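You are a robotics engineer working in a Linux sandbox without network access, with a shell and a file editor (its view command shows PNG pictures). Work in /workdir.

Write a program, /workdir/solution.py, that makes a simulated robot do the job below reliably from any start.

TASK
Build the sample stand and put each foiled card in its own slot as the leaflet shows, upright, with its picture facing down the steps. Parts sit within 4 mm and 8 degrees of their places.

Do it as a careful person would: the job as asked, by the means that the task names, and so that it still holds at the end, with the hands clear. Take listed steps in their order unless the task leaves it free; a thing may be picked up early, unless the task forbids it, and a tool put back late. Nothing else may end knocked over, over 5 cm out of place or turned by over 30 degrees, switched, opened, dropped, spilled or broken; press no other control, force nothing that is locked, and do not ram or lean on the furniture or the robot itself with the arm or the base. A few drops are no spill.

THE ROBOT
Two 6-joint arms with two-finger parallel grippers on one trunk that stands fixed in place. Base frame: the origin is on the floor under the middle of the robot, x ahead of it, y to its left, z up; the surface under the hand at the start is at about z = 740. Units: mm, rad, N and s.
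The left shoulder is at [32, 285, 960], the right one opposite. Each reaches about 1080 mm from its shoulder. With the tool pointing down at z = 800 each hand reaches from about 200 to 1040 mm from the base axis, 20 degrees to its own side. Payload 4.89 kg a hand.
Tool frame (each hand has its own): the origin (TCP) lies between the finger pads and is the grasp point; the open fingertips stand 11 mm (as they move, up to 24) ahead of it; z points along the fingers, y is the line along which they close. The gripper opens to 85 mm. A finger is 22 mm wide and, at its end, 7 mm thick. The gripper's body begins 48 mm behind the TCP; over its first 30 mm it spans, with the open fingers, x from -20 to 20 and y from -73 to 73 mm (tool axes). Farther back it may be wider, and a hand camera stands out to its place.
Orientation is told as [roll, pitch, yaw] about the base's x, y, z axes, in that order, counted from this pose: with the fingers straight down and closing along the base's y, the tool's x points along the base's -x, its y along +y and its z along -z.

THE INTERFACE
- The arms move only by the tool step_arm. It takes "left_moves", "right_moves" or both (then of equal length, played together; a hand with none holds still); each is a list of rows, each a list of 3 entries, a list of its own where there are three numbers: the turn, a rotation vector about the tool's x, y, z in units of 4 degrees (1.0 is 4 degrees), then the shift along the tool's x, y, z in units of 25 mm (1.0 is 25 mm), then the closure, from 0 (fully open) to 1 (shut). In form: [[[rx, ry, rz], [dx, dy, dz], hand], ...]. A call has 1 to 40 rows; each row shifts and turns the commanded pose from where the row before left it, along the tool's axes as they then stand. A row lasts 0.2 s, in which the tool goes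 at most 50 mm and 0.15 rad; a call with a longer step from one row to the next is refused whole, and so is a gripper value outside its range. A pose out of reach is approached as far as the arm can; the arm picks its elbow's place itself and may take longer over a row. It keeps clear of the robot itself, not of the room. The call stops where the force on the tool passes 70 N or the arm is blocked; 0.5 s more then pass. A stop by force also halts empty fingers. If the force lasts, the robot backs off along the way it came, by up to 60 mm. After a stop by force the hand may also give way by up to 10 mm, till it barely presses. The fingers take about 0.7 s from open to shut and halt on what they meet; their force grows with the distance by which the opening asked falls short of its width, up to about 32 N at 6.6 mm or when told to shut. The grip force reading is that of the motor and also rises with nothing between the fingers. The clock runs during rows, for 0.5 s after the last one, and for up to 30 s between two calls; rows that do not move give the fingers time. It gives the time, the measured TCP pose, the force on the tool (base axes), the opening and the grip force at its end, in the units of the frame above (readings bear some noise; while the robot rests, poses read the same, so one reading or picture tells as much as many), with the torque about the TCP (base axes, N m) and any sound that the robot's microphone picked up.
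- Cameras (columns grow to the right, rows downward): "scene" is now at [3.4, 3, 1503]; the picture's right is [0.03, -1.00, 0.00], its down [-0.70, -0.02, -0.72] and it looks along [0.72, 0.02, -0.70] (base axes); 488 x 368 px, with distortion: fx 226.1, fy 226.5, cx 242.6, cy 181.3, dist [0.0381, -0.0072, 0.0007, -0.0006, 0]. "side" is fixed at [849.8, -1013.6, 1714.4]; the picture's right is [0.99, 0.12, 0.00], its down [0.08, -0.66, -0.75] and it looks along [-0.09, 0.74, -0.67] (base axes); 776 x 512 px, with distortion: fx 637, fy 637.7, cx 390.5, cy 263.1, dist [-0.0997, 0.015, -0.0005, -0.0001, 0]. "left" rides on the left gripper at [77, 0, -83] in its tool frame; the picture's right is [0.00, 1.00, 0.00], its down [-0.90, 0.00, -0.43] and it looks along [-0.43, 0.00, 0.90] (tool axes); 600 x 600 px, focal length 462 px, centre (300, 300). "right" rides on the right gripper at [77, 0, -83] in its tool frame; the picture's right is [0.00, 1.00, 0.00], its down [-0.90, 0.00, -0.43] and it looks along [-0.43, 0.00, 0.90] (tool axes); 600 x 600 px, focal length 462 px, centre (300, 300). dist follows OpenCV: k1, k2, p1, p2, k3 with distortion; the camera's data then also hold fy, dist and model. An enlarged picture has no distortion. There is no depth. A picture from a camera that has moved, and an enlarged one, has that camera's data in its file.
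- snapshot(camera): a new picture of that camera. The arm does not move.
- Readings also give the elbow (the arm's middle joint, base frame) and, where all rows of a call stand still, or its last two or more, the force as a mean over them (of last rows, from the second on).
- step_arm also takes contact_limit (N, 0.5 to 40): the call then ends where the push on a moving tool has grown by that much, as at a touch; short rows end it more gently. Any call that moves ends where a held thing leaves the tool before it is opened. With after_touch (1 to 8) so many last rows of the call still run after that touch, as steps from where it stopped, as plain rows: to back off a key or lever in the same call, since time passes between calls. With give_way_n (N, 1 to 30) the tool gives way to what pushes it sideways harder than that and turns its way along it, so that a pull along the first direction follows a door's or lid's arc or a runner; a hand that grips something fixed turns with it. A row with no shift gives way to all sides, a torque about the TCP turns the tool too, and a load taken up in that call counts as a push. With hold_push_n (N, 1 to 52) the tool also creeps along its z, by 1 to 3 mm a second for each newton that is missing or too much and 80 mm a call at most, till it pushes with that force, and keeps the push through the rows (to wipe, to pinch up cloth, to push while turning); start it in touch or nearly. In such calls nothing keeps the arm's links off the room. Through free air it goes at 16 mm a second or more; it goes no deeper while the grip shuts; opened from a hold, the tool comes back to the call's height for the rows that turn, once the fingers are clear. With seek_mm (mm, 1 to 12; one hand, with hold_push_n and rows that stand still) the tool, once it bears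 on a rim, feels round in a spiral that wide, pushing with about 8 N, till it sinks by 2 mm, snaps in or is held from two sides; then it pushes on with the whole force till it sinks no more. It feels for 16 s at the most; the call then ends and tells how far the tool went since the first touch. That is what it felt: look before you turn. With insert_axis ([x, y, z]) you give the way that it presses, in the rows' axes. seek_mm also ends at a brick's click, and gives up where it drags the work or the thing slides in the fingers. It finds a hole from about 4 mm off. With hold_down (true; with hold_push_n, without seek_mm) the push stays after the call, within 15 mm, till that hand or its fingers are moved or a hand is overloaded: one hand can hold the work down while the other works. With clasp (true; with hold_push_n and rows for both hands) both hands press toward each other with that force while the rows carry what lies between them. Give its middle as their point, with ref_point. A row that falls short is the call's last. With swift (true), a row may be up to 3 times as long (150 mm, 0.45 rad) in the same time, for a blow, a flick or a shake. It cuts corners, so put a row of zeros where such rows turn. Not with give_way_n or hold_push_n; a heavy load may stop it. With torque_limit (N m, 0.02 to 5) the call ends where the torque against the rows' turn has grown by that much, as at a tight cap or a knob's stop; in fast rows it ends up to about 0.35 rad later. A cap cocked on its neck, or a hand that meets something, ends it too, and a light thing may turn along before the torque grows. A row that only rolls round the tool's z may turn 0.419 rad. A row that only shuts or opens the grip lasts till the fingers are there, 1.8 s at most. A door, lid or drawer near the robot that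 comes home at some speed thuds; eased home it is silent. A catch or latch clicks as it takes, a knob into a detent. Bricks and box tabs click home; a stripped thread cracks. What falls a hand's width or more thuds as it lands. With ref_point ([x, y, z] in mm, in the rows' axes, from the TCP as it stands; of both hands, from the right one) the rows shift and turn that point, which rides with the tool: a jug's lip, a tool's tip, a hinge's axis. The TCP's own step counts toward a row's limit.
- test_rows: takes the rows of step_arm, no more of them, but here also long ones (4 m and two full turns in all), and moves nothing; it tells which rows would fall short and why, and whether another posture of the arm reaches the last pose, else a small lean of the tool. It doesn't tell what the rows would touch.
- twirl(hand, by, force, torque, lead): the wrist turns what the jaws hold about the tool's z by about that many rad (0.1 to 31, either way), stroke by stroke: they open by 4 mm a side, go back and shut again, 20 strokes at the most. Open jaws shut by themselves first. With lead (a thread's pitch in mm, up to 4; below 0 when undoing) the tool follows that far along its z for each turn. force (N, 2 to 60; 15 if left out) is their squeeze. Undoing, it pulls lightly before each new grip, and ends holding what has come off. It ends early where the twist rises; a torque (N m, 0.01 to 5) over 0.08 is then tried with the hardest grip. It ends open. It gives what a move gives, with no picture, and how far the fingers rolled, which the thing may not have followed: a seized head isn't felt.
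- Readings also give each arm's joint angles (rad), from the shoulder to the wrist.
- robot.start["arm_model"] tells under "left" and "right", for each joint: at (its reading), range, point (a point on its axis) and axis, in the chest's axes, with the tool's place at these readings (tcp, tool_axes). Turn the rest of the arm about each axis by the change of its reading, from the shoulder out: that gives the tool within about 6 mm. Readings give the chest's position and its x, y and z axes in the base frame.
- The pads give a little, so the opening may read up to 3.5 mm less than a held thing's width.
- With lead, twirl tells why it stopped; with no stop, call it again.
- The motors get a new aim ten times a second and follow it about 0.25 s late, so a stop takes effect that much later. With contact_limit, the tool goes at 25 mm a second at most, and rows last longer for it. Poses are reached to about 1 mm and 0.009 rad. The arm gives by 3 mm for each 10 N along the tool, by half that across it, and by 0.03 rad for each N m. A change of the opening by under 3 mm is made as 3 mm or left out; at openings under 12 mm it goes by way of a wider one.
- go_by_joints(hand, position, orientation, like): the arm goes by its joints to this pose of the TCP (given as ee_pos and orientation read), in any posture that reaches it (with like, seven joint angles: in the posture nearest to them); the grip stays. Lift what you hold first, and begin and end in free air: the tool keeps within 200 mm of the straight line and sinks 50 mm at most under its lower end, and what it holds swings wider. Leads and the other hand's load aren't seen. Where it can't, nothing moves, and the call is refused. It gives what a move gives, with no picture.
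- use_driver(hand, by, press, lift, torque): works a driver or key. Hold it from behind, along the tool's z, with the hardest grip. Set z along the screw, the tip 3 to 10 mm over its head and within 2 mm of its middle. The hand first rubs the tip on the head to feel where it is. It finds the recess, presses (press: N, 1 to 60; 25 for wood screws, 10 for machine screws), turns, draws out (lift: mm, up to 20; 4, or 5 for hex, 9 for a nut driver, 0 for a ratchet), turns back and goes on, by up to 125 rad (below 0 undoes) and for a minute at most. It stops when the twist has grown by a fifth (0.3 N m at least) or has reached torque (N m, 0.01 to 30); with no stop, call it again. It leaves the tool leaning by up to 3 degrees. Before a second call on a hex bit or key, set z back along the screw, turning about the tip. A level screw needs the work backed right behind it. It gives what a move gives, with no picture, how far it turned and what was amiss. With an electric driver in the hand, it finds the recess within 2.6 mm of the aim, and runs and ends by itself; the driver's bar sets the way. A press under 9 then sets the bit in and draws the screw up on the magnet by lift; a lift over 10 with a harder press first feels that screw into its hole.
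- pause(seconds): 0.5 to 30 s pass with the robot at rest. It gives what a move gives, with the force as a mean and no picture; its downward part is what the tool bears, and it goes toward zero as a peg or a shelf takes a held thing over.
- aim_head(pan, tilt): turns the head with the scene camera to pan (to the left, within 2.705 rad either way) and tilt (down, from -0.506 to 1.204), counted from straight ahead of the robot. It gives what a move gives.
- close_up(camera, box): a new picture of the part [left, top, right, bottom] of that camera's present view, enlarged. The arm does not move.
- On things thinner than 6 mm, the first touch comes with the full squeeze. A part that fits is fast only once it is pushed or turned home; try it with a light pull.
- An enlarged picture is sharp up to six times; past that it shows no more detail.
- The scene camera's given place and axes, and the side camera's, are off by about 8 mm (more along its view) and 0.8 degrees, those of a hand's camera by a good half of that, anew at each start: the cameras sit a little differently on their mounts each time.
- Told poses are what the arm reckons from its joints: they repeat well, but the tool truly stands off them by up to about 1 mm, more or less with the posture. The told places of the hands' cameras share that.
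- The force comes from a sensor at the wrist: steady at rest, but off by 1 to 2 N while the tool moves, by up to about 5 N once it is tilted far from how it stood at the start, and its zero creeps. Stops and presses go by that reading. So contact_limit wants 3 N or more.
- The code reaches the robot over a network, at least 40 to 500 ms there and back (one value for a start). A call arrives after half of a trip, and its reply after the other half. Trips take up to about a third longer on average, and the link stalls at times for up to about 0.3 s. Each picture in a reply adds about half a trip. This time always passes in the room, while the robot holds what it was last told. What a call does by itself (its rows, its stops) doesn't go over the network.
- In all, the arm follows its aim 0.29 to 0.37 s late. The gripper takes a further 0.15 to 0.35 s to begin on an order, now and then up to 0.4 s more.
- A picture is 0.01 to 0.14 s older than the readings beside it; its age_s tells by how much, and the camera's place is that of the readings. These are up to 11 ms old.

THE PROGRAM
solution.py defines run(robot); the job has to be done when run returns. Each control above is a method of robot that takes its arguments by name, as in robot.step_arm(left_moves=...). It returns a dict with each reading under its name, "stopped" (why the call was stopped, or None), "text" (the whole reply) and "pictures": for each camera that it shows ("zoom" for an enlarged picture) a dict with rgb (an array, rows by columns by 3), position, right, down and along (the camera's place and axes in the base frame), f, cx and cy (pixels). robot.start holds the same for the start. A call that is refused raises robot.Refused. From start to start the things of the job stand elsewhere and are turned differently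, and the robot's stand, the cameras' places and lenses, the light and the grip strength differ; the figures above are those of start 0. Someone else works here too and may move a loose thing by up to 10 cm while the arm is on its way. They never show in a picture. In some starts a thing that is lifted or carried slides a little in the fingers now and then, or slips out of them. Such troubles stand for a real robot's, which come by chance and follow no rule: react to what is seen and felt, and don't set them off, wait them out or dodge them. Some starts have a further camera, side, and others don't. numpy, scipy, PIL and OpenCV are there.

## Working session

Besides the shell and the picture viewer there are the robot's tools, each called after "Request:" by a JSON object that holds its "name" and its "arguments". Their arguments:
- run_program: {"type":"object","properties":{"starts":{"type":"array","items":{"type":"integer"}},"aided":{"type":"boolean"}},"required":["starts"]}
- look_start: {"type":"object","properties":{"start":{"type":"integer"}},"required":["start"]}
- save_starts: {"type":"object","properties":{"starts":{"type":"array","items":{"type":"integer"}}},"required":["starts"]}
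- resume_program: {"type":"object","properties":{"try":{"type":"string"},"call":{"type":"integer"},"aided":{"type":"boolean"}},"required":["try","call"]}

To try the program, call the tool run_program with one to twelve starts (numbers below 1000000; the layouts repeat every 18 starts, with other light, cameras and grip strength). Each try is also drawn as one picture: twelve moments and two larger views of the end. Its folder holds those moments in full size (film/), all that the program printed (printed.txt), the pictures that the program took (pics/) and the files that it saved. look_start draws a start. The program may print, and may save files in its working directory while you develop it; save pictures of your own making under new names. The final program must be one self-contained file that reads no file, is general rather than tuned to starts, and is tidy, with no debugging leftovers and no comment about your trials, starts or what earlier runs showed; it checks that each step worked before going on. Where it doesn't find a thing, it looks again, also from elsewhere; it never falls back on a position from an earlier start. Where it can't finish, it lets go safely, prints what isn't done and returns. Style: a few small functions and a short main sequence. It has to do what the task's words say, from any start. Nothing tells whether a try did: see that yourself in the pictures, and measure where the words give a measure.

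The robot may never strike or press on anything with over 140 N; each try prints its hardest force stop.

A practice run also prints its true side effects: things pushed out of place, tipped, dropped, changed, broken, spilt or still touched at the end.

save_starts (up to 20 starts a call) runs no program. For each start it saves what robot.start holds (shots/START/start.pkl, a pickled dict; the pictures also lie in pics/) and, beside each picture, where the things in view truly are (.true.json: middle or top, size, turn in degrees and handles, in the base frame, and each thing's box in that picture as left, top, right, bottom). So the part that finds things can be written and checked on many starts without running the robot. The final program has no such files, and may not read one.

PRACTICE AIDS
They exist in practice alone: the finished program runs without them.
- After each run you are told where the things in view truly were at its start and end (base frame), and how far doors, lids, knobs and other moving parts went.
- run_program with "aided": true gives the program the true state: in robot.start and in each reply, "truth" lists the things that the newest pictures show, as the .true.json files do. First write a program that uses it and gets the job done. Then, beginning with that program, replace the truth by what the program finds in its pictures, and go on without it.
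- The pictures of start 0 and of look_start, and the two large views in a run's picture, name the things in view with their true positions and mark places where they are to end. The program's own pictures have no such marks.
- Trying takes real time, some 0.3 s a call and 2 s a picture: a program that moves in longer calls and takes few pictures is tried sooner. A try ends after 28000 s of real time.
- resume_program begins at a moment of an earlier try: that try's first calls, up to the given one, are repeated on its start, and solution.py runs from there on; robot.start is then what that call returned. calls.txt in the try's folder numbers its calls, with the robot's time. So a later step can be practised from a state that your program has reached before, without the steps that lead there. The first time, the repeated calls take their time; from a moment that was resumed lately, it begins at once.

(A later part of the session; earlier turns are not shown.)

```bash
cd /workdir && wc -l core.py devhook.py solution.py && cat core.py | sed -n 1,520p
```

```text
   955 core.py
    78 devhook.py
  1033 solution.py
  2066 total
"""Builds the stepped sample stand and fills it with the nine foiled cards.

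Lengths are in mm, angles in degrees, poses are 4 x 4 matrices. A part's own frame has its origin in
the middle of its underside, x along its length, y across it (the way the fingers close) and z up.
"""
import itertools

import cv2
import numpy as np
from numpy.linalg import inv, norm
from scipy.ndimage import gaussian_filter1d, maximum_filter1d
from scipy.optimize import linear_sum_assignment
from scipy.spatial import cKDTree
from scipy.spatial.transform import Rotation

# The leaflet's arrangement: rows from the lowest step up, each from left to right as seen from the front.
LEAFLET = ((("cream", "flower"), ("blue", "star"), ("black", "wreath")),
           (("black", "star"), ("cream", "wreath"), ("blue", "flower")),
           (("blue", "wreath"), ("black", "flower"), ("cream", "star")))
TABLE_Z = 740.0
GROOVE, SLOT = 10.0, 12.0                # depths
TOUCH = 3.5                              # the force (N) that counts as a touch
LIFT = 35.0                              # takes a part clear of its socket
STEPS = ((-44, 30), (0, 56), (44, 82))   # a cheek's pegs: place along it, height of the tread
PEG_SPAN, SLOT_PITCH = 105.0, 64.0
RACK_SLOTS = [(x, y) for y in (-222, -308) for x in (-100, -50, 0, 50, 100)]


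class Trouble(Exception):
    """A step did not work out."""


# ---------------------------------------------------------------- geometry

def shift(x=0.0, y=0.0, z=0.0):
    pose = np.eye(4)
    pose[:3, 3] = x, y, z
    return pose


def turn(x=0.0, y=0.0, z=0.0):
    pose = np.eye(4)
    pose[:3, :3] = Rotation.from_rotvec([x, y, z], degrees=True).as_matrix()
    return pose


def apply(pose, points):
    return np.asarray(points, float) @ pose[:3, :3].T + pose[:3, 3]


def spin_of(pose):
    return Rotation.from_matrix(pose[:3, :3]).as_rotvec(degrees=True)


def heading(direction):
    return np.degrees(np.arctan2(direction[1], direction[0]))


def apart(a, b):
    """Distance and angle between two poses."""
    return norm(a[:3, 3] - b[:3, 3]), norm(spin_of(inv(a) @ b))


def solids(placed):
    """Centres, axes and half sizes of the boxes in a list of (pose, boxes)."""
    return (np.vstack([apply(pose, boxes.mean(1)) for pose, boxes in placed]),
            np.vstack([np.tile(pose[:3, :3].T, (len(boxes), 1, 1)) for pose, boxes in placed]),
            np.vstack([(boxes[:, 1] - boxes[:, 0]) / 2 for _, boxes in placed]))


def gap(first, second):
    """A lower bound of the distance between two sets of solids, by separating axes."""
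    (centre_a, axes_a, half_a), (centre_b, axes_b, half_b) = first, second
    a, b = np.broadcast_arrays(axes_a[:, None], axes_b[None])
    axes = np.concatenate([a, b, np.cross(a[:, :, :, None], b[:, :, None]).reshape(*a.shape[:2], 9, 3)], 2)
    axes /= np.maximum(norm(axes, axis=3, keepdims=True), 1e-6)
    spans = (abs(axes @ a.swapaxes(2, 3)) @ half_a[:, None, :, None]
             + abs(axes @ b.swapaxes(2, 3)) @ half_b[None, :, :, None])
    return (abs(axes @ (centre_b[None] - centre_a[:, None])[..., None]) - spans).max(2).min()


def hidden(points, eye, blockers):
    """Which of the points lie behind one of the solids, seen from the eye."""
    result = np.zeros(len(points), bool)
    for centre, axes, half in zip(*blockers):
        origin, ray = axes @ (eye - centre), (points - eye) @ axes.T + 1e-9
        near, far = (0.05 - half - origin) / ray, (half - 0.05 - origin) / ray
        enter, leave = np.minimum(near, far).max(1), np.maximum(near, far).min(1)
        result |= (enter < leave) & (enter < 1) & (leave > 0)
    return result


# ---------------------------------------------------------------- models of the parts and the gripper

def box(x, y, length, width, bottom, top):
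    return (x - length / 2, y - width / 2, bottom), (x + length / 2, y + width / 2, top)


def loop(corners):
    return list(zip(corners, corners[1:] + corners[:1]))


def rectangle(x, y, length, width, z):
    return loop([(x + i * length / 2, y + j * width / 2, z) for i, j in ((-1, -1), (1, -1), (1, 1), (-1, 1))])


def circle(x, radius, z):
    return loop([(x + radius * np.cos(a), radius * np.sin(a), z) for a in np.arange(10) * np.pi / 5])


def prism(profile, width):
    near, far = ([(x, y, z) for x, z in profile] for y in (-width / 2, width / 2))
    return loop(near) + loop(far) + list(zip(near, far))


def block(length, width, height):
    return prism([(-length / 2, 0), (length / 2, 0), (length / 2, height), (-length / 2, height)], width)


class Shape:
    """Boxes that fill a thing, and points along its edges with the edges' directions."""

    def __init__(self, name, boxes, edges, spacing=2.5):
        self.name, self.boxes = name, np.array(boxes, float)
        self.size = np.ptp(self.boxes.reshape(-1, 3), axis=0)
        points, tangents = [], []
        for a, b in np.array(edges, float):
            count = max(2, round(norm(b - a) / spacing))
            points += [a + (b - a) * (i + 1) / (count + 1) for i in range(count)]
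            tangents += [(b - a) / norm(b - a)] * count
        self.points, self.tangents = np.array(points), np.array(tangents)


BOARD = Shape("board", [box(0, 0, 320, 720, 0, 12), box(0, -265, 250, 160, 12, 24)],
              rectangle(0, 0, 320, 720, 12), 8)
PLINTH = Shape("plinth", [box(0, 0, 156, 250, 0, 18)],
               block(156, 250, 18) + [e for y in (-PEG_SPAN, PEG_SPAN) for e in rectangle(0, y, 133.5, 13.5, 18)], 4)
CHEEK = Shape("cheek", [box(x / 2 + 22, 0, 88 - x, 12, 0, z) for x, z in STEPS]
              + [box(x, 0, 7, 7, z, z + 11) for x, z in STEPS],
              prism([(-66, 0), (66, 0), (66, 82), (22, 82), (22, 56), (-22, 56), (-22, 30), (-66, 30)], 12))
RAIL = Shape("rail", [box(0, 0, 234, 20, 0, 18)],
             block(234, 20, 18) + circle(-PEG_SPAN, 3.85, 18) + circle(PEG_SPAN, 3.85, 18)
             + [e for i in (-1, 0, 1) for e in rectangle(i * SLOT_PITCH, 0, 56.2, 3.3, 18)])
CARD = Shape("card", [box(0, 0, 55, 2, 0, 75)], block(55, 2, 75))
OPEN_PADS = Shape("pads", [box(0, 0, 1, 1, -70, -69)],
                  [((11.5, s * y, -22), (11.5, s * y, 4)) for s in (-1, 1) for y in (44.15, 49.25)]
                  + [((-5.5, s * 42.6, 9.75), (6.5, s * 42.6, 9.75)) for s in (-1, 1)], 0.6)
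DOWN = turn(y=180)
HAND_CAMERA = shift(77, 0, -83) @ turn(y=-25.5) @ turn(z=90)


def fingertip(opening):
    """How far the fingertips stand ahead of the TCP."""
    return np.sqrt(57.5 ** 2 - (opening / 2 - 5.6) ** 2) - 33.5


def gripper_boxes(opening):
    """The gripper in its tool frame: exact pads, and the rest with a margin."""
    tip, inner = fingertip(opening), opening / 2
    boxes = [box(0, 0, 84, 84, -260, -72), box(0, 0, 44, 138 + opening / 6, -100, -46),
             box(70, 0, 66, 34, -125, -76), box(-50, 0, 30, 40, -140, -90)]
    for side in (-1, 1):
        boxes += [box(0, side * (inner + 3.5), 22, 7, tip - 36, tip),
                  box(0, side * (inner + 10), 18, 8, tip - 36, tip - 10),
                  box(0, side * (inner + 11), 40, 20, tip - 50, tip - 35),
                  box(0, side * (inner + 21), 44, 36, -50, tip - 45)]
    return np.array(boxes)


class Thing:
    """A part or a camera's mount. While a hand holds it, its pose counts in that hand's tool frame."""

    def __init__(self, shape, pose, holder=None):
        self.shape, self.pose, self.holder = shape, pose, holder
        self.pivot = np.zeros(3)   # the point about which it is likely to turn
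        self.label = None          # a card's colour and motif

    def world(self, view=None):
        if self.holder is None:
            return self.pose
        return (view.tools[self.holder] if view else self.holder.pose) @ self.pose


# ---------------------------------------------------------------- pictures

class View:
    """A picture, the camera that took it, and how the hands stood."""

    def __init__(self, picture, base, mount, hands):
        self.rgb = picture["rgb"][..., :3].astype(np.float32)
        self.image = 16 * np.sqrt(self.rgb + 5)
        self.focal, self.centre = picture["f"], np.array([picture["cx"], picture["cy"]]) - 0.5
        self.base, self.mount = base, mount
        self.outdated = None   # a thing that may have shifted since
        self.tools = {hand: hand.pose for hand in hands}
        self.grippers = [(hand.pose, gripper_boxes(hand.opening)) for hand in hands]

    @property
    def camera(self):
        return self.base @ self.mount.pose

    def project(self, points):
        local = apply(inv(self.camera), points)
        return local[..., :2] / np.maximum(local[..., 2:], 1) * self.focal + self.centre

    def contains(self, pixels, margin=3):
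        return ((pixels > margin) & (pixels < np.array(self.rgb.shape[1::-1]) - 1 - margin)).all(-1)

    def blockers(self, things):
        """Whatever may hide an edge; the box round the camera itself does not."""
        own = [(pose, boxes[~((abs(apply(inv(pose), self.camera[:3, 3]) - boxes.mean(1))
                               < np.ptp(boxes, axis=1) / 2 + 8).all(1))]) for pose, boxes in self.grippers]
        return solids(own + [(t.world(self), t.shape.boxes) for t in things])


def sample(image, pixels, outside=0.0):
    pixels = np.clip(pixels, -9, 9999).astype(np.float32)
    return cv2.remap(image, pixels[..., 0], pixels[..., 1], cv2.INTER_LINEAR, borderValue=(outside,) * 3)


def edge_lines(view, thing, chosen=slice(None)):
    """Where a thing's edge points should be in a view: in space, in pixels, and the normals there."""
    pose, shape = thing.world(view), thing.shape
    points = apply(pose, shape.points[chosen])
    pixels = view.project(points)
    along = view.project(points + 0.1 * shape.tangents[chosen] @ pose[:3, :3].T) - pixels
    return points, pixels, along[:, ::-1] * (1, -1) / (norm(along, axis=1, keepdims=True) + 1e-9)


def clear_edges(view, things):
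    """For each thing, those of its edge points that are in sight and not crowded by another edge."""
    points, pixels, normals = (np.vstack(part) for part in zip(*(edge_lines(view, t) for t in things)))
    pads = np.concatenate([[t.shape is OPEN_PADS] * len(t.shape.points) for t in things])
    good = view.contains(pixels) & np.concatenate([[t is not view.outdated] * len(t.shape.points) for t in things])
    good[good] = pads[good] | ~hidden(points[good], view.camera[:3, 3], view.blockers(things))
    index = np.flatnonzero(good)
    i, j = index[cKDTree(pixels[index]).query_pairs(8, output_type="ndarray")].T
    across = abs(((pixels[i] - pixels[j]) * normals[i]).sum(1))
    crowded = (abs((normals[i] * normals[j]).sum(1)) > 0.97) & (across > 0.9) & (across < 2.8)
    good[i[crowded]] = good[j[crowded]] = False
    pieces = np.split(good, np.cumsum([len(t.shape.points) for t in things])[:-1])
    return {thing: np.flatnonzero(piece) for thing, piece in zip(things, pieces)}


def best_slide(strength, offsets, normals, reach):
    """How far each edge moves under the shift in the picture that lays the most edges on strong ones."""
    answer = maximum_filter1d(strength / (strength + 8), 3 + 2 * int(reach / 8), axis=1)
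    steps = np.linspace(-reach, reach, 2 * int(min(reach, 20)) + 3)
    slides = np.array([s for s in itertools.product(steps, steps) if np.hypot(*s) <= reach])
    columns = np.rint((slides @ normals.T - offsets[0]) / (offsets[1] - offsets[0])).astype(int)
    rarity = 1 / (15 + (abs(normals @ normals.T) > 0.85).sum(1))
    scores = answer[np.arange(len(normals)), columns] @ rarity * (1 - 0.12 * norm(slides, axis=1) / reach)
    return normals @ slides[scores.argmax()]


def match_edges(view, thing, chosen, reach):
    """The picture's edges within reach (mm) of the model's: which points have one, where, and its normal."""
    points, pixels, normals = edge_lines(view, thing, chosen)
    reach = max(reach * view.focal / np.median(norm(points - view.camera[:3, 3], axis=1)), 1.0)
    offsets = np.arange(-np.ceil(reach) - 5, np.ceil(reach) + 5.1, 0.5)
    across = pixels[:, None] + normals[:, None] * offsets[:, None]
    profile = sum(sample(view.image, across + k * normals[:, None, ::-1] * (1, -1)) for k in (-1, 0, 1)) / 3
    strength = 2 * norm(gaussian_filter1d(profile, 1.3, axis=1, order=1), axis=2) * view.contains(across)
    expected = best_slide(strength, offsets, normals, reach) if reach > 2.5 else np.zeros(len(pixels))
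    left, peak, right = strength[:, :-2], strength[:, 1:-1], strength[:, 2:]
    gate = max(1.5, reach / 5)
    worth = peak * np.exp(-0.5 * ((offsets[1:-1] - expected[:, None]) / gate) ** 2)
    worth *= (peak >= left) & (peak > right) & (left * right > 0)
    pick = np.arange(len(pixels)), worth.argmax(1)
    bend = np.minimum(left[pick] - 2 * peak[pick] + right[pick], -1e-6)
    found = offsets[1:-1][pick[1]] + 0.25 * (left[pick] - right[pick]) / bend
    good = worth[pick] > 2.5
    return chosen[good], (pixels + normals * found[:, None])[good], normals[good], gate


def edge_terms(view, thing, match, loose):
    """The misses of matched edges in pixels, and how they change as each of the loose things moves."""
    chosen, found, normals, _ = match
    to_camera = inv(view.camera) @ thing.world(view)
    local = apply(to_camera, thing.shape.points[chosen])
    flat = local[:, :2] / local[:, 2:]
    misses = ((flat * view.focal + view.centre - found) * normals).sum(1)
    slope = np.c_[normals, -(normals * flat).sum(1)] * view.focal / local[:, 2:]
    changes = np.zeros((len(chosen), len(loose), 6))
    for k, item in enumerate(loose):
        if item is thing:
            own = slope @ to_camera[:3, :3]
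            changes[:, k] = np.c_[own, np.radians(np.cross(thing.shape.points[chosen] - thing.pivot, own))]
        elif item is view.mount:
            changes[:, k] = -np.c_[slope, np.radians(np.cross(local, slope))]
    return misses, changes.reshape(len(chosen), 6 * len(loose))


def fit(views, things, loose, anchors=(), reaches=(4, 1.5, 0)):
    """Moves the loose things and mounts until the models' edges lie on those in the views.

    loose gives each one's doubt along and about its own axes; anchors are matched but stay as they are.
    Returns for each matched thing the share of its visible edges that the views bear out.
    """
    stiffness = np.concatenate(list(loose.values())) ** -2.0
    first, state = [item.pose for item in loose], np.zeros(len(stiffness))
    matched = [item for item in (*loose, *anchors) if item.shape]
    for reach in reaches:
        sight = {view: clear_edges(view, things) for view in views}
        matches = [(view, t, match_edges(view, t, sight[view][t], reach))
                   for view in views for t in matched if len(sight[view][t]) > 8]
        for slack in (4, 2, 1, 1, 1):
            normal, pull = np.diag(stiffness), stiffness * state
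            for view, thing, match in matches:
                misses, changes = edge_terms(view, thing, match, loose)
                weights = 0.5 / (1 + (misses / (slack * match[3] / 3)) ** 2)
                normal, pull = normal + changes.T * weights @ changes, pull + changes.T @ (weights * misses)
            state = state - np.linalg.solve(normal, pull)
            for item, pose, change in zip(loose, first, state.reshape(-1, 6)):
                item.pose = pose @ shift(*item.pivot + change[:3]) @ turn(*change[3:]) @ shift(*-item.pivot)
    hits = dict.fromkeys(matched, 0)
    for view, thing, match in matches:
        hits[thing] += (abs(edge_terms(view, thing, match, loose)[0]) < 1).sum()
    return {t: hits[t] / max(30, sum(len(sight[view][t]) for view in views)) for t in matched}


# ---------------------------------------------------------------- finding things

CELL = 2.0
GRID = np.stack(np.meshgrid(np.arange(480, 1160, CELL), np.arange(-560, 560, CELL), indexing="ij"), -1)
LAYERS = TABLE_Z + np.arange(3, 126, 6.0)


def from_above(view, image, z, outside=0.0):
    return sample(image, view.project(np.dstack([GRID, np.full(GRID.shape[:2], z)])), outside)


def warmth(rgb):
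    return (rgb[..., 0] - rgb[..., 2]) / (rgb[..., 0] + rgb[..., 2] + 1)


def slab(mask, shape, z):
    """A slab of that shape, laid where the mask best fills its rim and leaves its surroundings free."""
    size, found = mask.shape[::-1], []
    for yaw in np.arange(-45, 45, 1.5):
        warp = cv2.getRotationMatrix2D((size[0] / 2, size[1] / 2), yaw, 1)
        turned = cv2.warpAffine(mask.astype(np.float32), warp, size, flags=cv2.WARP_INVERSE_MAP)
        inner, edge, outer = (cv2.boxFilter(turned, -1, np.rint((shape.size[1::-1] + rim) / CELL).astype(int) | 1,
                                            normalize=False) for rim in (-40, 0, 40))
        _, score, _, at = cv2.minMaxLoc((2 * edge - inner - outer) * CELL ** 2 / (40 * shape.size[:2].sum()))
        found.append((score, yaw, (warp @ (*at, 1))[::-1] * CELL + GRID[0, 0]))
    score, yaw, place = max(found, key=lambda each: each[0])
    if score < 0.3:
        raise Trouble(f"the {shape.name} is not in sight")
    return Thing(shape, shift(*place, z) @ turn(z=yaw))


def find_board_and_plinth(view):
    """The board is the warm patch on the table, the plinth the grey one on the board."""
    rgb = cv2.GaussianBlur(from_above(view, view.rgb, TABLE_Z + 20), (0, 0), 1.5)
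    warm, green = warmth(rgb), rgb[..., 1]
    grey = np.median(warm[green > 60])
    wood = (warm > grey + 0.14) & (green > 50)
    pale = (warm < grey + 0.06) & (green > 0.55 * np.median(green[wood]))
    return [slab(wood, BOARD, TABLE_Z), slab(pale, PLINTH, TABLE_Z + 12)]


def dark_wood(view):
    """1 where a picture shows the dark wood of cheeks and rails, 0 where not, 2 where a hand is in the way."""
    rgb = cv2.GaussianBlur(view.rgb, (0, 0), 0.8) + 4
    green, warm = rgb[..., 1], warmth(rgb)
    bright, rosy = np.percentile(green, 70), np.log(rgb[..., 0] * rgb[..., 2] / green ** 2)
    rosy = np.clip(rosy - np.median(rosy[green > bright]), -0.06, 0.1)
    dark = np.clip((0.7 + 2 * rosy - green / bright) / 0.16, 0, 1)
    dark *= (warm > np.median(warm[green > bright]) - 0.3) & (warm > -0.08)
    dark = cv2.morphologyEx(dark.astype(np.float32), cv2.MORPH_CLOSE, np.ones((3, 3)))
    rows, columns = np.mgrid[2:rgb.shape[0]:4, 2:rgb.shape[1]:4]
    rays = np.c_[(np.c_[columns.ravel(), rows.ravel()] - view.centre) / view.focal, np.ones(rows.size)]
    covered = hidden(apply(view.camera, 1500 * rays), view.camera[:3, 3], view.blockers([])).reshape(rows.shape)
    dark[cv2.resize(covered.astype(np.float32), dark.shape[::-1]) > 0] = 2
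    return dark


def carve(views, known):
    """A grid of cells in layers: near 1 where all views that see a cell show dark wood that no known thing explains."""
    masks = [dark_wood(view) for view in views]
    cells = np.array([np.min([from_above(v, m, z, 2.0) for v, m in zip(views, masks)], 0) for z in LAYERS])
    cells[cells > 1] = 0
    index = np.nonzero(cells)
    points = np.c_[GRID[index[1:]], LAYERS[index[0]]]
    for thing in known:
        cells[tuple(i[within(thing.shape, apply(inv(thing.world()), points), 3)] for i in index)] = 0
    return cells


def within(shape, points, margin):
    low, high = shape.boxes[:, 0] - margin, shape.boxes[:, 1] + margin
    return ((points[:, None] > low) & (points[:, None] < high)).all(2).any(1)


def ground(places, supports):
    """The height of the table or of what lies flat on it, at each of these places."""
    heights = np.full(len(places), TABLE_Z)
    for centre, axes, half in zip(*solids([(t.pose, t.shape.boxes) for t in supports])):
        over = (abs((places - centre[:2]) @ axes[:2, :2].T) < half[:2]).all(1)
        heights[over] = np.maximum(heights[over], centre[2] + half[2])
    return heights


def proposals(cells, shape, supports, rest=np.eye(4)):
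    """Poses, best first, at which a shape that rests this way fills the carved cells and leaves a free rim."""
    cloud = np.random.default_rng(0).uniform(-0.5, 0.5, (6000, 3)) * (shape.size + 30) + (0, 0, shape.size[2] / 2)
    corners = apply(rest, shape.boxes.reshape(-1, 3))
    rest = shift(*-(corners.max(0) + corners.min(0))[:2] / 2, -corners[:, 2].min()) @ rest
    cloud = cloud[apply(rest, cloud)[:, 2] > 3]
    inner = cloud[within(shape, cloud, -2)][:60]
    outer = cloud[within(shape, cloud, 15) & ~within(shape, cloud, 6)][:90]
    probes = apply(rest, np.vstack([inner, outer]))
    weights = np.r_[np.full(len(inner), 1 / len(inner)), np.full(len(outer), -1 / len(outer))]
    places = GRID[::2, ::2][cells[1:7].max(0)[::2, ::2] > 0.6]
    places = np.c_[places, ground(places, supports)]
    yaws, scores = np.arange(0, 360, 4), []
    for yaw in yaws:
        index = (places[:, None] + apply(turn(z=yaw), probes) - (*GRID[0, 0], LAYERS[0])) / (CELL, CELL, 6)
        i, j, k = np.clip(np.rint(index).astype(int), 0, np.array(cells.shape)[[1, 2, 0]] - 1).transpose(2, 0, 1)
        scores.append(cells[k, i, j] @ weights)
    scores = np.array(scores)
    while scores.size and scores.max() > 0.35:
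        turned, at = np.unravel_index(scores.argmax(), scores.shape)
        yield shift(*places[at]) @ turn(z=yaws[turned]) @ rest
        offset = apply(inv(shift(*places[at]) @ turn(z=yaws[turned])), places)
        scores[:, (abs(offset[:, 0]) < 50) & (abs(offset[:, 1]) < 14)] = 0


def card_face(views, card, things):
    """The upper part of a card's face at 1 mm a pixel, from the view that shows the most of it."""
    x, z = np.meshgrid(np.arange(22, -23, -1), np.arange(70, 29, -1))
    points = apply(card.pose, np.stack([x, np.full(x.shape, 1.2), z], -1))

    def shown(view):
        pixels = view.project(points)
        seen = ~hidden(points.reshape(-1, 3), view.camera[:3, 3], view.blockers(things)) & view.contains(pixels).ravel()
        return seen.mean() ** 6 * cv2.contourArea(pixels[[0, 0, -1, -1], [0, -1, -1, 0]].astype(np.float32))

    view = max(views, key=shown)
    return sample(view.rgb, view.project(points)) / np.percentile(view.rgb[..., 1], 70), x, z


def likeness(face, x, z):
    """How well a card's face agrees with each colour and each motif."""
    paper = np.median(face.reshape(-1, 3), axis=0)
    foil = cv2.GaussianBlur(norm(face - paper, axis=2).astype(np.float32), (0, 0), 1.2)
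    radius, level = np.hypot(x, z - 49.5), abs(z - 49.5)
    motifs = {"wreath": abs(radius - 14.5) < 3,
              "star": (radius < 6) | ((radius < 14) & (np.minimum(abs(x), level) < 1.5)),
              "flower": (np.hypot(x, z - 57) < 8) | ((abs(x) < 9) & (abs(z - 37 - abs(x) / 2) < 2))}
    scores = {name: np.corrcoef(foil.ravel(), mask.ravel())[0, 1] for name, mask in motifs.items()}
    blue = -3 * warmth(paper)
    return {**scores, "blue": blue, "cream": paper[0] - blue / 2, "black": 0.7 - paper[2] - blue / 2}


def label_cards(views, cards, things):
    labels = [label for row in LEAFLET for label in row]
    scores = [likeness(*card_face(views, card, things)) for card in cards]
    table = [[score[colour] + score[motif] for colour, motif in labels] for score in scores]
    for i, j in zip(*linear_sum_assignment(table, maximize=True)):
        cards[i].label = labels[j]


# ---------------------------------------------------------------- the robot

class Hand:
    """One arm with its gripper and camera."""

    def __init__(self, start, name):
        self.name, self.side = name, 1 if name == "left" else -1
        self.shoulder = np.add(start["arm_model"][name]["point"][0], start["chest position"])
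        self.mount = Thing(None, HAND_CAMERA)
        self.home = shift(560, self.side * 430, TABLE_Z + 290) @ DOWN
        self.closure = 0.0
        self.read(start)

    def read(self, reply):
        self.pose = shift(*reply[self.name + "_ee_pos"])
        self.pose[:3, :3] = Rotation.from_euler("xyz", reply[self.name + "_orientation"]).as_matrix() @ DOWN[:3, :3]
        self.opening = max(0.0, reply[self.name + "_gripper_width"])

    def posture(self, pose):
        """The reach that is left at a pose, and the angle of the last joint there."""
        wrist = pose[:3, 3] - 242 * pose[:3, 2] - self.shoulder
        bearing = np.radians(heading(wrist)) + self.side * np.arcsin(127 / max(norm(wrist[:2]), 127))
        axis = np.array([-np.sin(bearing), np.cos(bearing), 0])
        link = np.cross(pose[:3, 2], axis)
        link /= norm(link)
        spare = 817 - norm(np.cross(wrist - 100 * link, axis))
        return spare, np.degrees(np.arctan2(pose[:3, 1] @ link, -pose[:3, 0] @ link))

    def spare(self, pose):
        """The reach that is left at a pose and a little above it; none if the last joint is near its stop."""
        spare, roll = self.posture(pose)
        return min(spare, self.posture(shift(z=LIFT) @ pose)[0]) if abs(roll) < 165 else 0

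    def drawn_in(self, pose, margin=15):
        """The pose, moved toward the shoulder as far as it takes to reach it."""
        inward = self.shoulder[:2] - pose[:2, 3]
        for _ in range(60):
            if self.posture(pose)[0] > margin:
                break
            pose = shift(*5 * inward / norm(inward)) @ pose
        return pose

    def rows(self, poses, stride):
        """step_arm rows that lead from the present pose through the given ones."""
        rows, now = [], self.pose
        for goal in poses:
            spin, way = spin_of(inv(now) @ goal), goal[:3, 3] - now[:3, 3]
            count = int(max(norm(way) / stride, norm(spin) / 8)) + 1
            for _ in range(count):
                rows.append([(spin / count / 4).tolist(), (way @ now[:3, :3] / count / 25).tolist(), self.closure])
                now = shift(*way / count) @ now @ turn(*spin / count)
        return rows


class Bench:
    """The robot and what it knows of the things on the table."""
```

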